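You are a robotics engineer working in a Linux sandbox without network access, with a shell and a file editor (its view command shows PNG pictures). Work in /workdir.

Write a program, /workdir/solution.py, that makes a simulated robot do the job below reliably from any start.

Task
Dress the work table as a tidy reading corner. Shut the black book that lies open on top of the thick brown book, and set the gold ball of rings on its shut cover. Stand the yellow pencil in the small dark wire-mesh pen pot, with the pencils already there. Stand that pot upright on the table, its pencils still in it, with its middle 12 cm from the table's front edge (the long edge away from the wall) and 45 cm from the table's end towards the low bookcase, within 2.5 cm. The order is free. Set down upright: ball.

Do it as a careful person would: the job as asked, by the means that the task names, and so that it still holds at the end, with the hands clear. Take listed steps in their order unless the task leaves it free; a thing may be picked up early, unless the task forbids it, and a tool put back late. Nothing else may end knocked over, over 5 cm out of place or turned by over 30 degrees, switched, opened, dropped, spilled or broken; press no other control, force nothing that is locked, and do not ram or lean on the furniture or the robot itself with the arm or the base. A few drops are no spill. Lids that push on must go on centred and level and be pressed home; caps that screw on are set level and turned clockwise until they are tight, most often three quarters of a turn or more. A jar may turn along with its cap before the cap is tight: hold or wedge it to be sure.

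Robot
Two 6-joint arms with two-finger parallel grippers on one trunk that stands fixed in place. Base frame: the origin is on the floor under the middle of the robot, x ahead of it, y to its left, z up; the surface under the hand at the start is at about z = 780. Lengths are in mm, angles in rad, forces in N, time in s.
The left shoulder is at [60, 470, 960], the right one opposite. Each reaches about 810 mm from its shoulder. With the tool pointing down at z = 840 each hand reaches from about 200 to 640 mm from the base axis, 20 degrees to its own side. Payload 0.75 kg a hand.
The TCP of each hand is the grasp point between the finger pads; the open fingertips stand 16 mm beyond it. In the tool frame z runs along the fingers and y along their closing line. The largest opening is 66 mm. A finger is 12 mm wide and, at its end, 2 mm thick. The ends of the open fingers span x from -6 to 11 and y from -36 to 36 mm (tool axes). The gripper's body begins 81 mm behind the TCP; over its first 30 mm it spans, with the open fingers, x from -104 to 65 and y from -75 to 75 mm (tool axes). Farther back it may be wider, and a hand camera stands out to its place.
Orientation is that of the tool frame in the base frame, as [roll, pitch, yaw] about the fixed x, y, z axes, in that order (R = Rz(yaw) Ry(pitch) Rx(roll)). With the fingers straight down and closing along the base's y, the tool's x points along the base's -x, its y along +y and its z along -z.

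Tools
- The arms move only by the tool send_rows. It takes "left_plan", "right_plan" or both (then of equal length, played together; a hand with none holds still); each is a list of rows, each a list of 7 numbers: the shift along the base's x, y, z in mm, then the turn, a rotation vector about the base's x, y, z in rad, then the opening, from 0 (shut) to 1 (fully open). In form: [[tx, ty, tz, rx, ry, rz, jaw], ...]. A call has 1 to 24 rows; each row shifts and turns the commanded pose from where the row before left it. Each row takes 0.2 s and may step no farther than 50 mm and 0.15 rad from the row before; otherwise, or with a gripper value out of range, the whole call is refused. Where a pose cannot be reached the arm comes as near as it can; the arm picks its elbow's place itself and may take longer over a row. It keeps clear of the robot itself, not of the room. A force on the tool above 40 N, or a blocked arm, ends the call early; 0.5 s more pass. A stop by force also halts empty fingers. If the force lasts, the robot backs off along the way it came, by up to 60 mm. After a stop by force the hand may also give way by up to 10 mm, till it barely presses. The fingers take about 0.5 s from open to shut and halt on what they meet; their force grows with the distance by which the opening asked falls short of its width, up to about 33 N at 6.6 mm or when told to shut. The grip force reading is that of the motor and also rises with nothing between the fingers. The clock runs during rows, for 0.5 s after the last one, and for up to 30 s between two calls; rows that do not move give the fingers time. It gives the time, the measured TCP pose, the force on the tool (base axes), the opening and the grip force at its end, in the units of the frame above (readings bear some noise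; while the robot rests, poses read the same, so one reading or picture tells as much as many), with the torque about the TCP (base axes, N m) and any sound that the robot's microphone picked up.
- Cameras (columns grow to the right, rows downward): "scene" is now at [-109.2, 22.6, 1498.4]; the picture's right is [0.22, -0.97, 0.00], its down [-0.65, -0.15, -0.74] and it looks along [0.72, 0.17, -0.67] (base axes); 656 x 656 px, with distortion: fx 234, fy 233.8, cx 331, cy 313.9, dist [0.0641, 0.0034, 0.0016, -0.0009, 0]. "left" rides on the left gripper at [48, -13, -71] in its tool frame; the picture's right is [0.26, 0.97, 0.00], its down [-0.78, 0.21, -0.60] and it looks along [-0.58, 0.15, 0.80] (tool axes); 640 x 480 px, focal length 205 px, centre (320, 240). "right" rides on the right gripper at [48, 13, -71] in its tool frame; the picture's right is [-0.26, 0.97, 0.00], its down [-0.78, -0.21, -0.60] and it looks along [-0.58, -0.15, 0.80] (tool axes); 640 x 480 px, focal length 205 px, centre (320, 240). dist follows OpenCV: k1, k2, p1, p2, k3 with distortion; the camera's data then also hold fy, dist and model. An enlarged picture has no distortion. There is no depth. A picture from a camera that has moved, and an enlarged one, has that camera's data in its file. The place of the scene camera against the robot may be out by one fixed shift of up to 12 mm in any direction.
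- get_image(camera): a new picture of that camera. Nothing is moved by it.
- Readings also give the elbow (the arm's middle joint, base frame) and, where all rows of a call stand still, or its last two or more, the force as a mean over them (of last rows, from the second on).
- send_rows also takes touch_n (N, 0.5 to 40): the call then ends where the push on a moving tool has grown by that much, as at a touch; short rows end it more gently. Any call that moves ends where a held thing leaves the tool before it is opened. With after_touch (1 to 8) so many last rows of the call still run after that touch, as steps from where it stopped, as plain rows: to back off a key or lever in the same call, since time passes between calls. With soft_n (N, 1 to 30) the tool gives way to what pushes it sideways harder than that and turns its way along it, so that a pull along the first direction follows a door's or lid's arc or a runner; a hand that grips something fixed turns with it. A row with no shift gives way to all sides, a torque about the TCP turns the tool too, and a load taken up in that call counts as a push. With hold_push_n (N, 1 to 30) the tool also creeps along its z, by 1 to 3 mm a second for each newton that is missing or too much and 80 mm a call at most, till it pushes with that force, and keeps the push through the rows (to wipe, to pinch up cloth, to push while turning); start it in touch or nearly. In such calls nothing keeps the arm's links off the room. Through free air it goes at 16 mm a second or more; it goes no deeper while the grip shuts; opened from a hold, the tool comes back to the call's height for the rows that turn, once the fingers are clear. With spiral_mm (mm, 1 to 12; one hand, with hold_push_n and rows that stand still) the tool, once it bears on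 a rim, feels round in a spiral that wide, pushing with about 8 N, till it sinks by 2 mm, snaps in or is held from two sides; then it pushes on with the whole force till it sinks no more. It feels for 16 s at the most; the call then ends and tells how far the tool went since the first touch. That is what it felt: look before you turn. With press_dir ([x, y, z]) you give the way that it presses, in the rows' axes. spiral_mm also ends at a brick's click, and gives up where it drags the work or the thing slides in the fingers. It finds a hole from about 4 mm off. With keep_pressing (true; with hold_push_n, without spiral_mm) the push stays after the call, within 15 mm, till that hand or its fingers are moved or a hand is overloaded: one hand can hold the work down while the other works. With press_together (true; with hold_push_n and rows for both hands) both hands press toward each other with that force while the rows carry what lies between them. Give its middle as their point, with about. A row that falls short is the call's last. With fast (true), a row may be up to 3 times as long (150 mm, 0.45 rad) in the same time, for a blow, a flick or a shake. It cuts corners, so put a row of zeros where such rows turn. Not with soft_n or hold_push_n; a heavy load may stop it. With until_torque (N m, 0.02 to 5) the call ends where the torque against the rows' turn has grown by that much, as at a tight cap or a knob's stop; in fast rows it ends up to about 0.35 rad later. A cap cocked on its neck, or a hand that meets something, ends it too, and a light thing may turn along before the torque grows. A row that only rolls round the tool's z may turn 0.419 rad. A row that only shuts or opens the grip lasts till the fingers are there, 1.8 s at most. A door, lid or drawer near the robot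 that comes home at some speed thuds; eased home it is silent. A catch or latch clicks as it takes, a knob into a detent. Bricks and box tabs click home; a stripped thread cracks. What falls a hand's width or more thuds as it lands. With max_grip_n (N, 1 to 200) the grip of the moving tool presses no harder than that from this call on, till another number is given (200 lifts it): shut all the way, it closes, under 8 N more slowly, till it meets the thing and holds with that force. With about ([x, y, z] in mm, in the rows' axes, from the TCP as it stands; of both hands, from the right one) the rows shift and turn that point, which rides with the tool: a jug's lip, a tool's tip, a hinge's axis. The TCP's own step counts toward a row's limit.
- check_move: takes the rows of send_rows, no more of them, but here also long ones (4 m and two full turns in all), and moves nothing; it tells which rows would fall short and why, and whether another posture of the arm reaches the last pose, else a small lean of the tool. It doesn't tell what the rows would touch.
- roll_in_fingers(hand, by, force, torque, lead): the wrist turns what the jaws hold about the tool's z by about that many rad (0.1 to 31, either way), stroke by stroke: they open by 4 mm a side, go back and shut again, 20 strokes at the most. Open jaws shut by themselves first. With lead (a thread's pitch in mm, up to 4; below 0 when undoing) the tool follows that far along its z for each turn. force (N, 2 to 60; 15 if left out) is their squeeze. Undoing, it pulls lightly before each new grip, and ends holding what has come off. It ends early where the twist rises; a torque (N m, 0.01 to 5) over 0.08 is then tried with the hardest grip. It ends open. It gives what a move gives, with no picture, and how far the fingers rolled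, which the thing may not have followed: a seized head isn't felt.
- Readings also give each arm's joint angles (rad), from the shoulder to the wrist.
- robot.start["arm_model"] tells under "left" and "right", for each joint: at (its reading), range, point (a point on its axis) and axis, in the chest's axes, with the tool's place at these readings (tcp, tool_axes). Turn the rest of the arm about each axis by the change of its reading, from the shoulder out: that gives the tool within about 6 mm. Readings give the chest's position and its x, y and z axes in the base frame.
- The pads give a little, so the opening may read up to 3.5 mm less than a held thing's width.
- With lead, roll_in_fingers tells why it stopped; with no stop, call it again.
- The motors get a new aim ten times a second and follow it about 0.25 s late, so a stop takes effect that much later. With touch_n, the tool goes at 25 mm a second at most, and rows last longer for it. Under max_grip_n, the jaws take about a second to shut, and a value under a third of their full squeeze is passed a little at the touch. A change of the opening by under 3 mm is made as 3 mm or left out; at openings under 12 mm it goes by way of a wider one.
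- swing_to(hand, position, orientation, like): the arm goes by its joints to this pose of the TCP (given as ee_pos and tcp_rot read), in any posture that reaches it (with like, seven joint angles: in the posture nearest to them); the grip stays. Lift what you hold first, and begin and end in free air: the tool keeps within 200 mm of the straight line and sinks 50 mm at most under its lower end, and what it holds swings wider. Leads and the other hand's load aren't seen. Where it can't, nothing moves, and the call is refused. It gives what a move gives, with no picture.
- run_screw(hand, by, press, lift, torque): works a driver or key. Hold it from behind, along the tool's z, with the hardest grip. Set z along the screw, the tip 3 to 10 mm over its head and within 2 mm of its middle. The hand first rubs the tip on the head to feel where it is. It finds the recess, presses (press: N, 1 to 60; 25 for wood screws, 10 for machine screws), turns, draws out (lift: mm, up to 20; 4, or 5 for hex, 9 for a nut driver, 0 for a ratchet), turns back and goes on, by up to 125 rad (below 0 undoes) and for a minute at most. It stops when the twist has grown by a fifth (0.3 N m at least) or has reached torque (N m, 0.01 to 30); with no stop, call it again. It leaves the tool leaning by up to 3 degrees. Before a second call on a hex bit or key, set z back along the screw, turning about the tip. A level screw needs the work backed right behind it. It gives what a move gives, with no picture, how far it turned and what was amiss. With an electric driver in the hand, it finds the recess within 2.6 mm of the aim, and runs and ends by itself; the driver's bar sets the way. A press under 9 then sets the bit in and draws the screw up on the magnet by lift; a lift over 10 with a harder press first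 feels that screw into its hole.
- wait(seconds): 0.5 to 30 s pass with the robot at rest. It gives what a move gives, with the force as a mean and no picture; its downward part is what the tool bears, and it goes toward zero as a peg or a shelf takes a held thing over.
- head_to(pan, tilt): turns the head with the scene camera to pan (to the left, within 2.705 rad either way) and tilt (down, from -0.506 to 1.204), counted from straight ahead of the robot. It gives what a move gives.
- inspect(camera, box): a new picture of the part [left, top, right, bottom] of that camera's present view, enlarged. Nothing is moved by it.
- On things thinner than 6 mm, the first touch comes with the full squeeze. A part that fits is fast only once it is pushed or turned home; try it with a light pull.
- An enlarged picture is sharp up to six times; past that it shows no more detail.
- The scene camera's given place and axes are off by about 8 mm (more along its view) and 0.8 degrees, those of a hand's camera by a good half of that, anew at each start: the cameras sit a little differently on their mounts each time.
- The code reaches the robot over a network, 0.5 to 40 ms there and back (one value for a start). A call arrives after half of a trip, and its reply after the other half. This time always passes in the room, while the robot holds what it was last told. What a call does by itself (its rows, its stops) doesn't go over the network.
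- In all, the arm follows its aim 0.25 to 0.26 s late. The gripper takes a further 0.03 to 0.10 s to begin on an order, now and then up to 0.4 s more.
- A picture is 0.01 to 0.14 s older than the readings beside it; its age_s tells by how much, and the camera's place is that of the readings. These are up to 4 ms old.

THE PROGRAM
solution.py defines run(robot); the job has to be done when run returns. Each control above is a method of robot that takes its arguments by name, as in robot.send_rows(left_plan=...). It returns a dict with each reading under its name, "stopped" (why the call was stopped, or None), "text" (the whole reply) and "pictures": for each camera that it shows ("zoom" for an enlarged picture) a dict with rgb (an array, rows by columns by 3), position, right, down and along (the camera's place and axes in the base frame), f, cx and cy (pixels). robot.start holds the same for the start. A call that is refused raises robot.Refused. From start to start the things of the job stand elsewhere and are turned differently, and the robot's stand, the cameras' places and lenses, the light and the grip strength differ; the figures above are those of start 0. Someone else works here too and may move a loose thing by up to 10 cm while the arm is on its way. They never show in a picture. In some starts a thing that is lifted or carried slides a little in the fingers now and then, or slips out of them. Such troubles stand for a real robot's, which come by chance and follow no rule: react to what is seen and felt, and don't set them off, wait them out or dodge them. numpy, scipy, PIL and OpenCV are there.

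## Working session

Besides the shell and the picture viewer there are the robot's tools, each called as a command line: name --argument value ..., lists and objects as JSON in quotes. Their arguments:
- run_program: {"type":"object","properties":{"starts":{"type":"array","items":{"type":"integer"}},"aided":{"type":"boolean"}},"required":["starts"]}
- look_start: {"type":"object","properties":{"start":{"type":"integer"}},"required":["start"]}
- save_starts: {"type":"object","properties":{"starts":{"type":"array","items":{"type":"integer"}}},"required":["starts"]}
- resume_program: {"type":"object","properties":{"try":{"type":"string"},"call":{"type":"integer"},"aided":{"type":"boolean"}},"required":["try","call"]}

Start 0 reads:
time: 0.0
left_ee_pos: [323.3, 723.3, 1102.5]
left_tcp_rot: [-3.117, -0.024, -3.14]
left_force: [-0.6, -0.4, 0.2]
left_wrist_torque: [0.01, 0.02, -0.01]
left_gripper_width: 66.0
left_grip_force: 0.0
left_joint angles: [-0.766, 0.054, 0.0, 1.363, 0.0, 1.758, -0.766]
left_elbow: [115.1, 523.2, 1256.0]
right_ee_pos: [265.1, -116.8, 1073.5]
right_tcp_rot: [-3.133, -0.005, -3.14]
right_force: [-0.3, -0.4, -0.5]
right_wrist_torque: [-0.02, 0.04, 0.02]
right_gripper_width: 66.0
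right_grip_force: 0.0
right_joint angles: [1.044, 0.18, 0.0, 1.297, 0.002, 1.677, 1.042]
right_elbow: [115.8, -372.9, 1245.0]
chest position: [0.1, -0.1, 959.8]
chest axes: [[1.0, -0.0002, 0.0], [0.0002, 1.0, 0.0], [0.0, 0.0, 1.0]]
head pan, tilt: [0.227, 0.733]
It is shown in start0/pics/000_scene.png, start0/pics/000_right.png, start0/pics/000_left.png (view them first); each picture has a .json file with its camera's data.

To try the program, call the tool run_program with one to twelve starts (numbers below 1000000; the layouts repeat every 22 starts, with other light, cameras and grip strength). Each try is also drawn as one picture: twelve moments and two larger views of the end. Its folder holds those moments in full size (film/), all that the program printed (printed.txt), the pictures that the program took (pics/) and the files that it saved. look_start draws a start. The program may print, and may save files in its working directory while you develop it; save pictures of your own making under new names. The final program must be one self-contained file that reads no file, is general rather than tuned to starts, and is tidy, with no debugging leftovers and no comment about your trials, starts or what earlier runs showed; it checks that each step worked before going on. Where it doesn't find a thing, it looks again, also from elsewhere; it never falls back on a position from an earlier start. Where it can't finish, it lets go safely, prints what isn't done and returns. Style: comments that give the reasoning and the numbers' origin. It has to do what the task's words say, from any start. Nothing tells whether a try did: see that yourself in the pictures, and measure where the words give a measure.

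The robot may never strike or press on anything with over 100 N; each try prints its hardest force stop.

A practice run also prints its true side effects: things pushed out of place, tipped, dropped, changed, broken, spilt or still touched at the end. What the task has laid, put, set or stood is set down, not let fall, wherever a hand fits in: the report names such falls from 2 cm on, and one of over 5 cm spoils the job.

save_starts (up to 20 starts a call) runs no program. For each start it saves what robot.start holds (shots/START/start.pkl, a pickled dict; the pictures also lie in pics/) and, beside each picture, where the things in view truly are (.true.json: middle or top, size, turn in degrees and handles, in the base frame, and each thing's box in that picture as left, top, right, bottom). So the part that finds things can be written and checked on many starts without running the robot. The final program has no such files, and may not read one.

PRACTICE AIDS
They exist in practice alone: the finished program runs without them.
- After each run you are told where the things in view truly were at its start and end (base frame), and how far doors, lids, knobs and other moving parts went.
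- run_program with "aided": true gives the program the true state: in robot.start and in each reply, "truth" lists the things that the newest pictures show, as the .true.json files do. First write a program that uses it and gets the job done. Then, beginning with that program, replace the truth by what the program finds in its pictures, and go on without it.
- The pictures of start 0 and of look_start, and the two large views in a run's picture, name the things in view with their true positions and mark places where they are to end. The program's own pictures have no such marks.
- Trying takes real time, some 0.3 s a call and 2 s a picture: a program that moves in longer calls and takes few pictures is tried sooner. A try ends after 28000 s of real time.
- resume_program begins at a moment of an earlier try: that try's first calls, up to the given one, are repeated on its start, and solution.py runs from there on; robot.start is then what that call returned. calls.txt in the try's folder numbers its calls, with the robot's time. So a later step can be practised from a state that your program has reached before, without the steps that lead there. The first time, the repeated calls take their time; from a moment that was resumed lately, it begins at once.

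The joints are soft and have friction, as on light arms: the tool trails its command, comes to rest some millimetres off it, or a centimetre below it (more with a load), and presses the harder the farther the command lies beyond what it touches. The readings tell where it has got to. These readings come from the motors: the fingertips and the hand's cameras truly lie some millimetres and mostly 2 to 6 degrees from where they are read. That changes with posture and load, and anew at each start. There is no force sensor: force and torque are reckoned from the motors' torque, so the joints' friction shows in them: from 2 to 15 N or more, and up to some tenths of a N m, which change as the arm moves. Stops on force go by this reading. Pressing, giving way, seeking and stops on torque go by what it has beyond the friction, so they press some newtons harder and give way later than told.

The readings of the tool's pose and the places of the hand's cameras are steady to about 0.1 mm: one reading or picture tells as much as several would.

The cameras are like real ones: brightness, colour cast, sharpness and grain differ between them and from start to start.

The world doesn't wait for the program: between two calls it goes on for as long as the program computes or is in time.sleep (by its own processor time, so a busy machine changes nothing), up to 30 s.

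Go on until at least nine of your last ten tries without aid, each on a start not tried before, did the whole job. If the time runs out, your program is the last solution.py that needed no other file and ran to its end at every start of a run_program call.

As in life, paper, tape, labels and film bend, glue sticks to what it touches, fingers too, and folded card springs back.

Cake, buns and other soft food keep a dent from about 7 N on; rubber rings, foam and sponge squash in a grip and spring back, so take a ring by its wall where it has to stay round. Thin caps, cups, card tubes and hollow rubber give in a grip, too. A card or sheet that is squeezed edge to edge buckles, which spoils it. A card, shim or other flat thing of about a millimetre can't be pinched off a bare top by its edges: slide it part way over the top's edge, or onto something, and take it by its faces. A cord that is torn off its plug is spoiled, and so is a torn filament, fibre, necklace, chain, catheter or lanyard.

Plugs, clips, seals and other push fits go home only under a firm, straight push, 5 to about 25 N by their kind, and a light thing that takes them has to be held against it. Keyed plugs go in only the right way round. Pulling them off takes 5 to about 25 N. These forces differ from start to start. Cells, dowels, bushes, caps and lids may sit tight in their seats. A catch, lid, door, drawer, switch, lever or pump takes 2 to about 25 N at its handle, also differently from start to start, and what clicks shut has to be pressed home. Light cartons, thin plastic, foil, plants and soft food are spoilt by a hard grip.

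```bash
cd /workdir; ls -laR . | head -50; cat start0/pics/*.json; nproc; free -g; python3 -c "import cv2, scipy, numpy; print(cv2.__version__, scipy.__version__, numpy.__version__)"; pip list 2>/dev/null
```

```text
.:
total 16
drwxr-xr-x  4 agent agent 4096 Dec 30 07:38 .
drwxr-xr-x 22 root  root  4096 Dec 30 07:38 ..
drwxr-xr-x  2 agent agent 4096 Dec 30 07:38 pics
drwxr-xr-x  3 agent agent 4096 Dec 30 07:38 start0

./pics:
total 8
drwxr-xr-x 2 agent agent 4096 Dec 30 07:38 .
drwxr-xr-x 4 agent agent 4096 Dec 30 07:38 ..

./start0:
total 12
drwxr-xr-x 3 agent agent 4096 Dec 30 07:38 .
drwxr-xr-x 4 agent agent 4096 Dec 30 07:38 ..
drwxr-xr-x 2 agent agent 4096 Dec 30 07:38 pics

./start0/pics:
total 1448
drwxr-xr-x 2 agent agent   4096 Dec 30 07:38 .
drwxr-xr-x 3 agent agent   4096 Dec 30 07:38 ..
-rw-r--r-- 1 agent agent    194 Jan  1  1970 000_left.json
-rw-r--r-- 1 agent agent 398762 Jan  1  1970 000_left.png
-rw-r--r-- 1 agent agent    194 Jan  1  1970 000_right.json
-rw-r--r-- 1 agent agent 476421 Jan  1  1970 000_right.png
-rw-r--r-- 1 agent agent    273 Jan  1  1970 000_scene.json
-rw-r--r-- 1 agent agent 581541 Jan  1  1970 000_scene.png
{"position": [276.8, 712.3, 1174.5], "right": [-0.2566, 0.9663, -0.019], "down": [0.7893, 0.2209, 0.573], "along": [0.5579, 0.132, -0.8193], "f": 205.4, "cx": 320.0, "cy": 240.0, "age_s": 0.108}{"position": [217.7, -102.7, 1143.1], "right": [0.2557, 0.9667, -0.0116], "down": [0.779, -0.199, 0.5946], "along": [0.5724, -0.161, -0.804], "f": 205.4, "cx": 320.0, "cy": 240.0, "age_s": 0.12}{"position": [-109.2, 22.6, 1498.4], "right": [0.2246, -0.9744, 0.0], "down": [-0.6517, -0.1502, -0.7434], "along": [0.7244, 0.167, -0.6688], "f": 234.0, "cx": 331.0, "cy": 313.9, "fy": 233.8, "dist": [0.0641, 0.0034, 0.0016, -0.0009, 0], "model":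 "radial", "age_s": 0.114}2
               total        used        free      shared  buff/cache   available
Mem:               3           0           3           0           0           3
Swap:              0           0           0
4.12.0 1.16.1 2.3.5
```

View /workdir/start0/pics/000_scene.png

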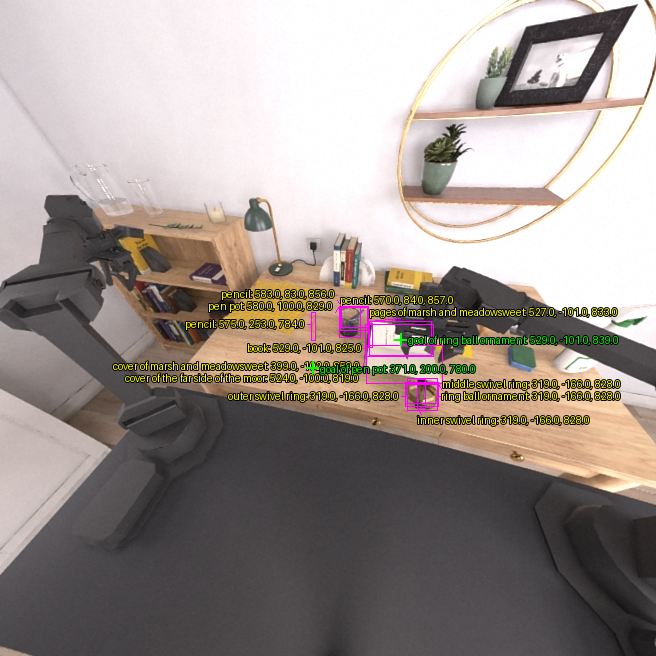

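View /workdir/start0/pics/000_right.png

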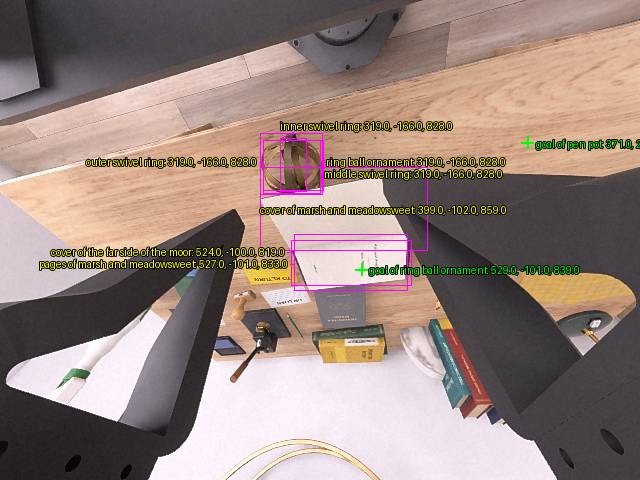

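View /workdir/start0/pics/000_left.png

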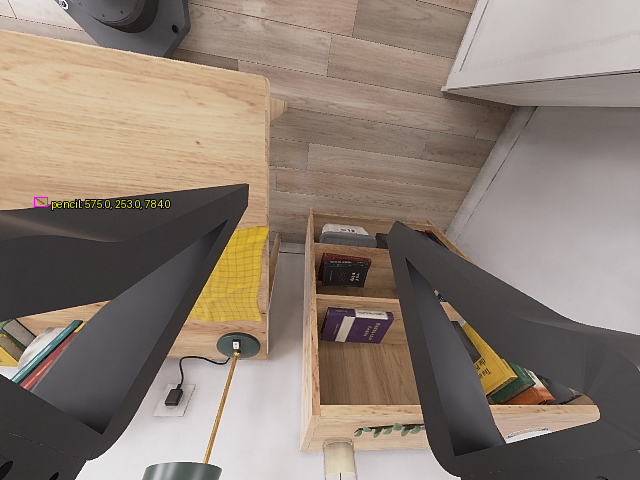

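save_starts --starts '[0,1,2,3,4,5,6,7,8,9,10,11,12,13,14,15,16,17,18,19]'

```text
shots/0: start.pkl, pics/000_scene.true.json, pics/000_right.true.json, pics/000_left.true.json
shots/1: start.pkl, pics/000_scene.true.json, pics/000_right.true.json, pics/000_left.true.json
shots/2: start.pkl, pics/000_scene.true.json, pics/000_right.true.json, pics/000_left.true.json
shots/3: start.pkl, pics/000_scene.true.json, pics/000_right.true.json, pics/000_left.true.json
shots/4: start.pkl, pics/000_scene.true.json, pics/000_right.true.json, pics/000_left.true.json
shots/5: start.pkl, pics/000_scene.true.json, pics/000_right.true.json, pics/000_left.true.json
shots/6: start.pkl, pics/000_scene.true.json, pics/000_right.true.json, pics/000_left.true.json
shots/7: start.pkl, pics/000_scene.true.json, pics/000_right.true.json, pics/000_left.true.json
shots/8: start.pkl, pics/000_scene.true.json, pics/000_right.true.json, pics/000_left.true.json
shots/9: start.pkl, pics/000_scene.true.json, pics/000_right.true.json, pics/000_left.true.json
shots/10: start.pkl, pics/000_scene.true.json, pics/000_right.true.json, pics/000_left.true.json
shots/11: start.pkl, pics/000_scene.true.json, pics/000_right.true.json, pics/000_left.true.json
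shots/12: start.pkl, pics/000_scene.true.json, pics/000_right.true.json, pics/000_left.true.json
shots/13: start.pkl, pics/000_scene.true.json, pics/000_right.true.json, pics/000_left.true.json
shots/14: start.pkl, pics/000_scene.true.json, pics/000_right.true.json, pics/000_left.true.json
shots/15: start.pkl, pics/000_scene.true.json, pics/000_right.true.json, pics/000_left.true.json
shots/16: start.pkl, pics/000_scene.true.json, pics/000_right.true.json, pics/000_left.true.json
shots/17: start.pkl, pics/000_scene.true.json, pics/000_right.true.json, pics/000_left.true.json
shots/18: start.pkl, pics/000_scene.true.json, pics/000_right.true.json, pics/000_left.true.json
shots/19: start.pkl, pics/000_scene.true.json, pics/000_right.true.json, pics/000_left.true.json
```

save_starts --starts '[20,21]'

```text
shots/20: start.pkl, pics/000_scene.true.json, pics/000_right.true.json, pics/000_left.true.json
shots/21: start.pkl, pics/000_scene.true.json, pics/000_right.true.json, pics/000_left.true.json
```

```bash
cd /workdir; ls -R shots/0; cat shots/0/pics/000_scene.true.json; echo; python3 -c "
import pickle
s=pickle.load(open('shots/0/start.pkl','rb'))
for k,v in s.items():
    if k=='pictures':
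        for c,p in v.items(): print(c,{a:(b if a!='rgb' else b.shape) for a,b in p.items()})
    else: print(k,':',v)
"
```

```text
shots/0:
pics
start.pkl

shots/0/pics:
000_left.json
000_left.png
000_left.true.json
000_right.json
000_right.png
000_right.true.json
000_scene.json
000_scene.png
000_scene.true.json
{"time_s": 0.0, "things": [{"name": "pencil", "centre": [575.0, 253.0, 784.0], "size": [172.0, 8.0, 8.0], "yaw": -160.0, "tilt": 0, "foot_top_z": [780.0, 788.0], "box": [311, 312, 315, 340]}, {"name": "pen pot", "centre": [580.0, 100.0, 829.0], "size": [80.0, 80.0, 98.0], "yaw": -90.0, "tilt": 0, "foot_top_z": [780.0, 878.0], "box": [339, 306, 360, 337]}, {"name": "cover of marsh and meadowsweet", "centre": [399.0, -102.0, 859.0], "handles": [[334.0, -102.0, 878.0]], "moves": "turns", "axis": [0.0, -1.0, 0.0], "pivot": [465.0, -101.0, 839.0], "now": 163.7, "shut_open": [0.0, 185.0], "box": [366, 345, 442, 383]}, {"name": "ring ball ornament", "centre": [319.0, -166.0, 828.0], "size": [90.0, 63.0, 97.0], "yaw": -158.0, "tilt": 0, "foot_top_z": [780.0, 877.0], "box": [407, 378, 437, 410]}, {"name": "book", "centre": [529.0, -101.0, 825.0], "size": [221.0, 144.0, 9.0], "yaw": -90.0, "tilt": 0, "foot_top_z": [820.0, 829.0], "box": [368, 323, 372, 347]}, {"name": "work table top", "top": [666.0, -50.0, 780.0], "size": [1384.0, 816.0], "yaw": -90.0}, {"name": "outer swivel ring", "centre": [319.0, -166.0, 828.0], "moves": "turns", "axis": [-0.89, 0.2, 0.41], "pivot": [319.0, -166.0, 828.0], "now": -0.0, "shut_open": [0.0, 360.0], "box": [405, 382, 438, 406]}, {"name": "middle swivel ring", "centre": [319.0, -166.0, 828.0], "moves": "turns", "axis": [-0.89, 0.2, 0.41], "pivot": [319.0, -166.0, 828.0], "now": -0.0, "shut_open": [0.0, 360.0], "box": [405, 384, 438, 403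]}, {"name": "inner swivel ring", "centre": [319.0, -166.0, 828.0], "moves": "turns", "axis": [-0.89, 0.2, 0.41], "pivot": [319.0, -166.0, 828.0], "now": -0.0, "shut_open": [0.0, 360.0], "box": [417, 379, 425, 408]}, {"name": "pages of marsh and meadowsweet", "centre": [527.0, -101.0, 833.0], "handles": [[597.0, -101.0, 833.0]], "moves": "turns", "axis": [0.0, -1.0, 0.0], "pivot": [458.0, -101.0, 829.0], "now": -0.0, "shut_open": [0.0, 180.0], "box": [369, 321, 431, 355]}, {"name": "cover of the far side of the moor", "centre": [524.0, -100.0, 819.0], "handles": [[598.0, -100.0, 819.0]], "moves": "turns", "axis": [0.0, -1.0, 0.0], "pivot": [450.0, -100.0, 820.0], "now": -0.0, "shut_open": [0.0, 185.0], "box": [365, 324, 433, 356]}, {"name": "pencil", "centre": [570.0, 84.0, 857.0], "size": [172.0, 8.0, 8.0], "yaw": -91.0, "tilt": 56, "foot_top_z": [783.0, 930.0], "box": [340, 307, 367, 330]}, {"name": "pencil", "centre": [583.0, 83.0, 856.0], "size": [172.0, 8.0, 8.0], "yaw": -99.0, "tilt": 57, "foot_top_z": [783.0, 929.0], "box": [341, 306, 368, 327]}]}
stopped : None
text : time: 0.0
left_ee_pos: [323.3, 723.3, 1102.5]
left_tcp_rot: [-3.117, -0.024, -3.14]
left_force: [-0.6, -0.4, 0.2]
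left_wrist_torque: [0.01, 0.02, -0.01]
left_gripper_width: 66.0
left_grip_force: 0.0
left_joint angles: [-0.766, 0.054, 0.0, 1.363, 0.0, 1.758, -0.766]
left_elbow: [115.1, 523.2, 1256.0]
right_ee_pos: [265.1, -116.8, 1073.5]
right_tcp_rot: [-3.133, -0.005, -3.14]
right_force: [-0.3, -0.4, -0.5]
right_wrist_torque: [-0.02, 0.04, 0.02]
right_gripper_width: 66.0
right_grip_force: 0.0
right_joint angles: [1.044, 0.18, 0.0, 1.297, 0.002, 1.677, 1.042]
right_elbow: [115.8, -372.9, 1245.0]
chest position: [0.1, -0.1, 959.8]
chest axes: [[1.0, -0.0002, 0.0], [0.0002, 1.0, 0.0], [0.0, 0.0, 1.0]]
head pan, tilt: [0.227, 0.733]
time : 0.0
left_ee_pos : [323.3, 723.3, 1102.5]
left_tcp_rot : [-3.117, -0.024, -3.14]
left_force : [-0.6, -0.4, 0.2]
left_wrist_torque : [0.01, 0.02, -0.01]
left_gripper_width : 66.0
left_grip_force : 0.0
left_joint angles : [-0.766, 0.054, 0.0, 1.363, 0.0, 1.758, -0.766]
left_elbow : [115.1, 523.2, 1256.0]
right_ee_pos : [265.1, -116.8, 1073.5]
right_tcp_rot : [-3.133, -0.005, -3.14]
right_force : [-0.3, -0.4, -0.5]
right_wrist_torque : [-0.02, 0.04, 0.02]
right_gripper_width : 66.0
right_grip_force : 0.0
right_joint angles : [1.044, 0.18, 0.0, 1.297, 0.002, 1.677, 1.042]
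right_elbow : [115.8, -372.9, 1245.0]
chest position : [0.1, -0.1, 959.8]
chest axes : [[1.0, -0.0002, 0.0], [0.0002, 1.0, 0.0], [0.0, 0.0, 1.0]]
head pan, tilt : [0.227, 0.733]
scene {'position': array([-109.2,   22.6, 1498.4]), 'right': array([ 0.2246, -0.9744,  0.    ]), 'down': array([-0.6517, -0.1502, -0.7434]), 'along': array([ 0.7244,  0.167 , -0.6688]), 'f': 234.0, 'cx': 331.0, 'cy': 313.9, 'fy': 233.8, 'dist': array([ 0.0641,  0.0034,  0.0016, -0.0009,  0.    ]), 'model': 'radial', 'age_s': 0.114, 'rgb': (656, 656, 3)}
right {'position': array([ 217.7, -102.7, 1143.1]), 'right': array([ 0.2557,  0.9667, -0.0116]), 'down': array([ 0.779 , -0.199 ,  0.5946]), 'along': array([ 0.5724, -0.161 , -0.804 ]), 'f': 205.4, 'cx': 320.0, 'cy': 240.0, 'age_s': 0.12, 'rgb': (480, 640, 3)}
left {'position': array([ 276.8,  712.3, 1174.5]), 'right': array([-0.2566,  0.9663, -0.019 ]), 'down': array([0.7893, 0.2209, 0.573 ]), 'along': array([ 0.5579,  0.132 , -0.8193]), 'f': 205.4, 'cx': 320.0, 'cy': 240.0, 'age_s': 0.108, 'rgb': (480, 640, 3)}
arm_model : {'left': {'at': [-0.7669, 0.05445, 0.0, 1.3638, 0.00087, 1.75824, -0.76603], 'range': [[-3.05433, 3.05433], [-1.81514, 1.22173], [0.0, 0.0], [0.03491, 3.10669], [-3.05433, 3.05433], [-1.8326, 2.19911], [-3.05433, 3.05433]], 'point': [[60.0, 470.0, -48.1], [60.0, 470.0, 0.0], [60.0, 470.0, 0.0], [114.6, 522.6, 296.3], [256.9, 659.8, 326.7], [328.1, 728.4, 341.9], [325.5, 725.8, 237.2]], 'axis': [[0.0, 0.0, -1.0], [-0.6939, 0.72, 0.0], [0.0, 0.0, 0.0], [-0.6939, 0.72, 0.0], [-0.7117, -0.6859, -0.152], [-0.6938, 0.7201, -0.0009], [0.0246, 0.0249, 0.9994]], 'slides': [False, False, False, False, False, False, False], 'tcp': [323.3, 723.4, 142.3], 'tool_axes': [[-0.9997, -0.0012, 0.0238], [-0.0018, 0.9997, -0.0248], [-0.0238, -0.0249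, -0.9994]]}, 'right': {'at': [1.04423, 0.17942, 0.0, 1.29608, 0.00105, 1.67761, 1.04231], 'range': [[-3.05433, 3.05433], [-1.81514, 1.22173], [0.0, 0.0], [0.03491, 3.10669], [-3.05433, 3.05433], [-1.8326, 2.19911], [-3.05433, 3.05433]], 'point': [[60.0, -470.0, -48.0], [60.0, -470.0, 0.0], [60.0, -470.0, 0.0], [116.3, -373.1, 284.6], [216.4, -200.9, 303.6], [266.4, -114.9, 313.1], [265.7, -115.9, 208.4]], 'axis': [[0.0, 0.0, 1.0], [-0.8646, 0.5025, 0.0], [0.0, 0.0, 0.0], [-0.8646, 0.5025, 0.0], [0.5002, 0.8606, 0.0952], [-0.8646, 0.5024, 0.0011], [-0.0067, -0.0094, -0.9999]], 'slides': [False, False, False, False, False, False, False], 'tcp': [265.2, -116.8, 113.4], 'tool_axes': [[-1.0, -0.0012, 0.0059], [-0.0012, 1.0, -0.0094], [-0.0059, -0.0094, -0.9999]]}}
```

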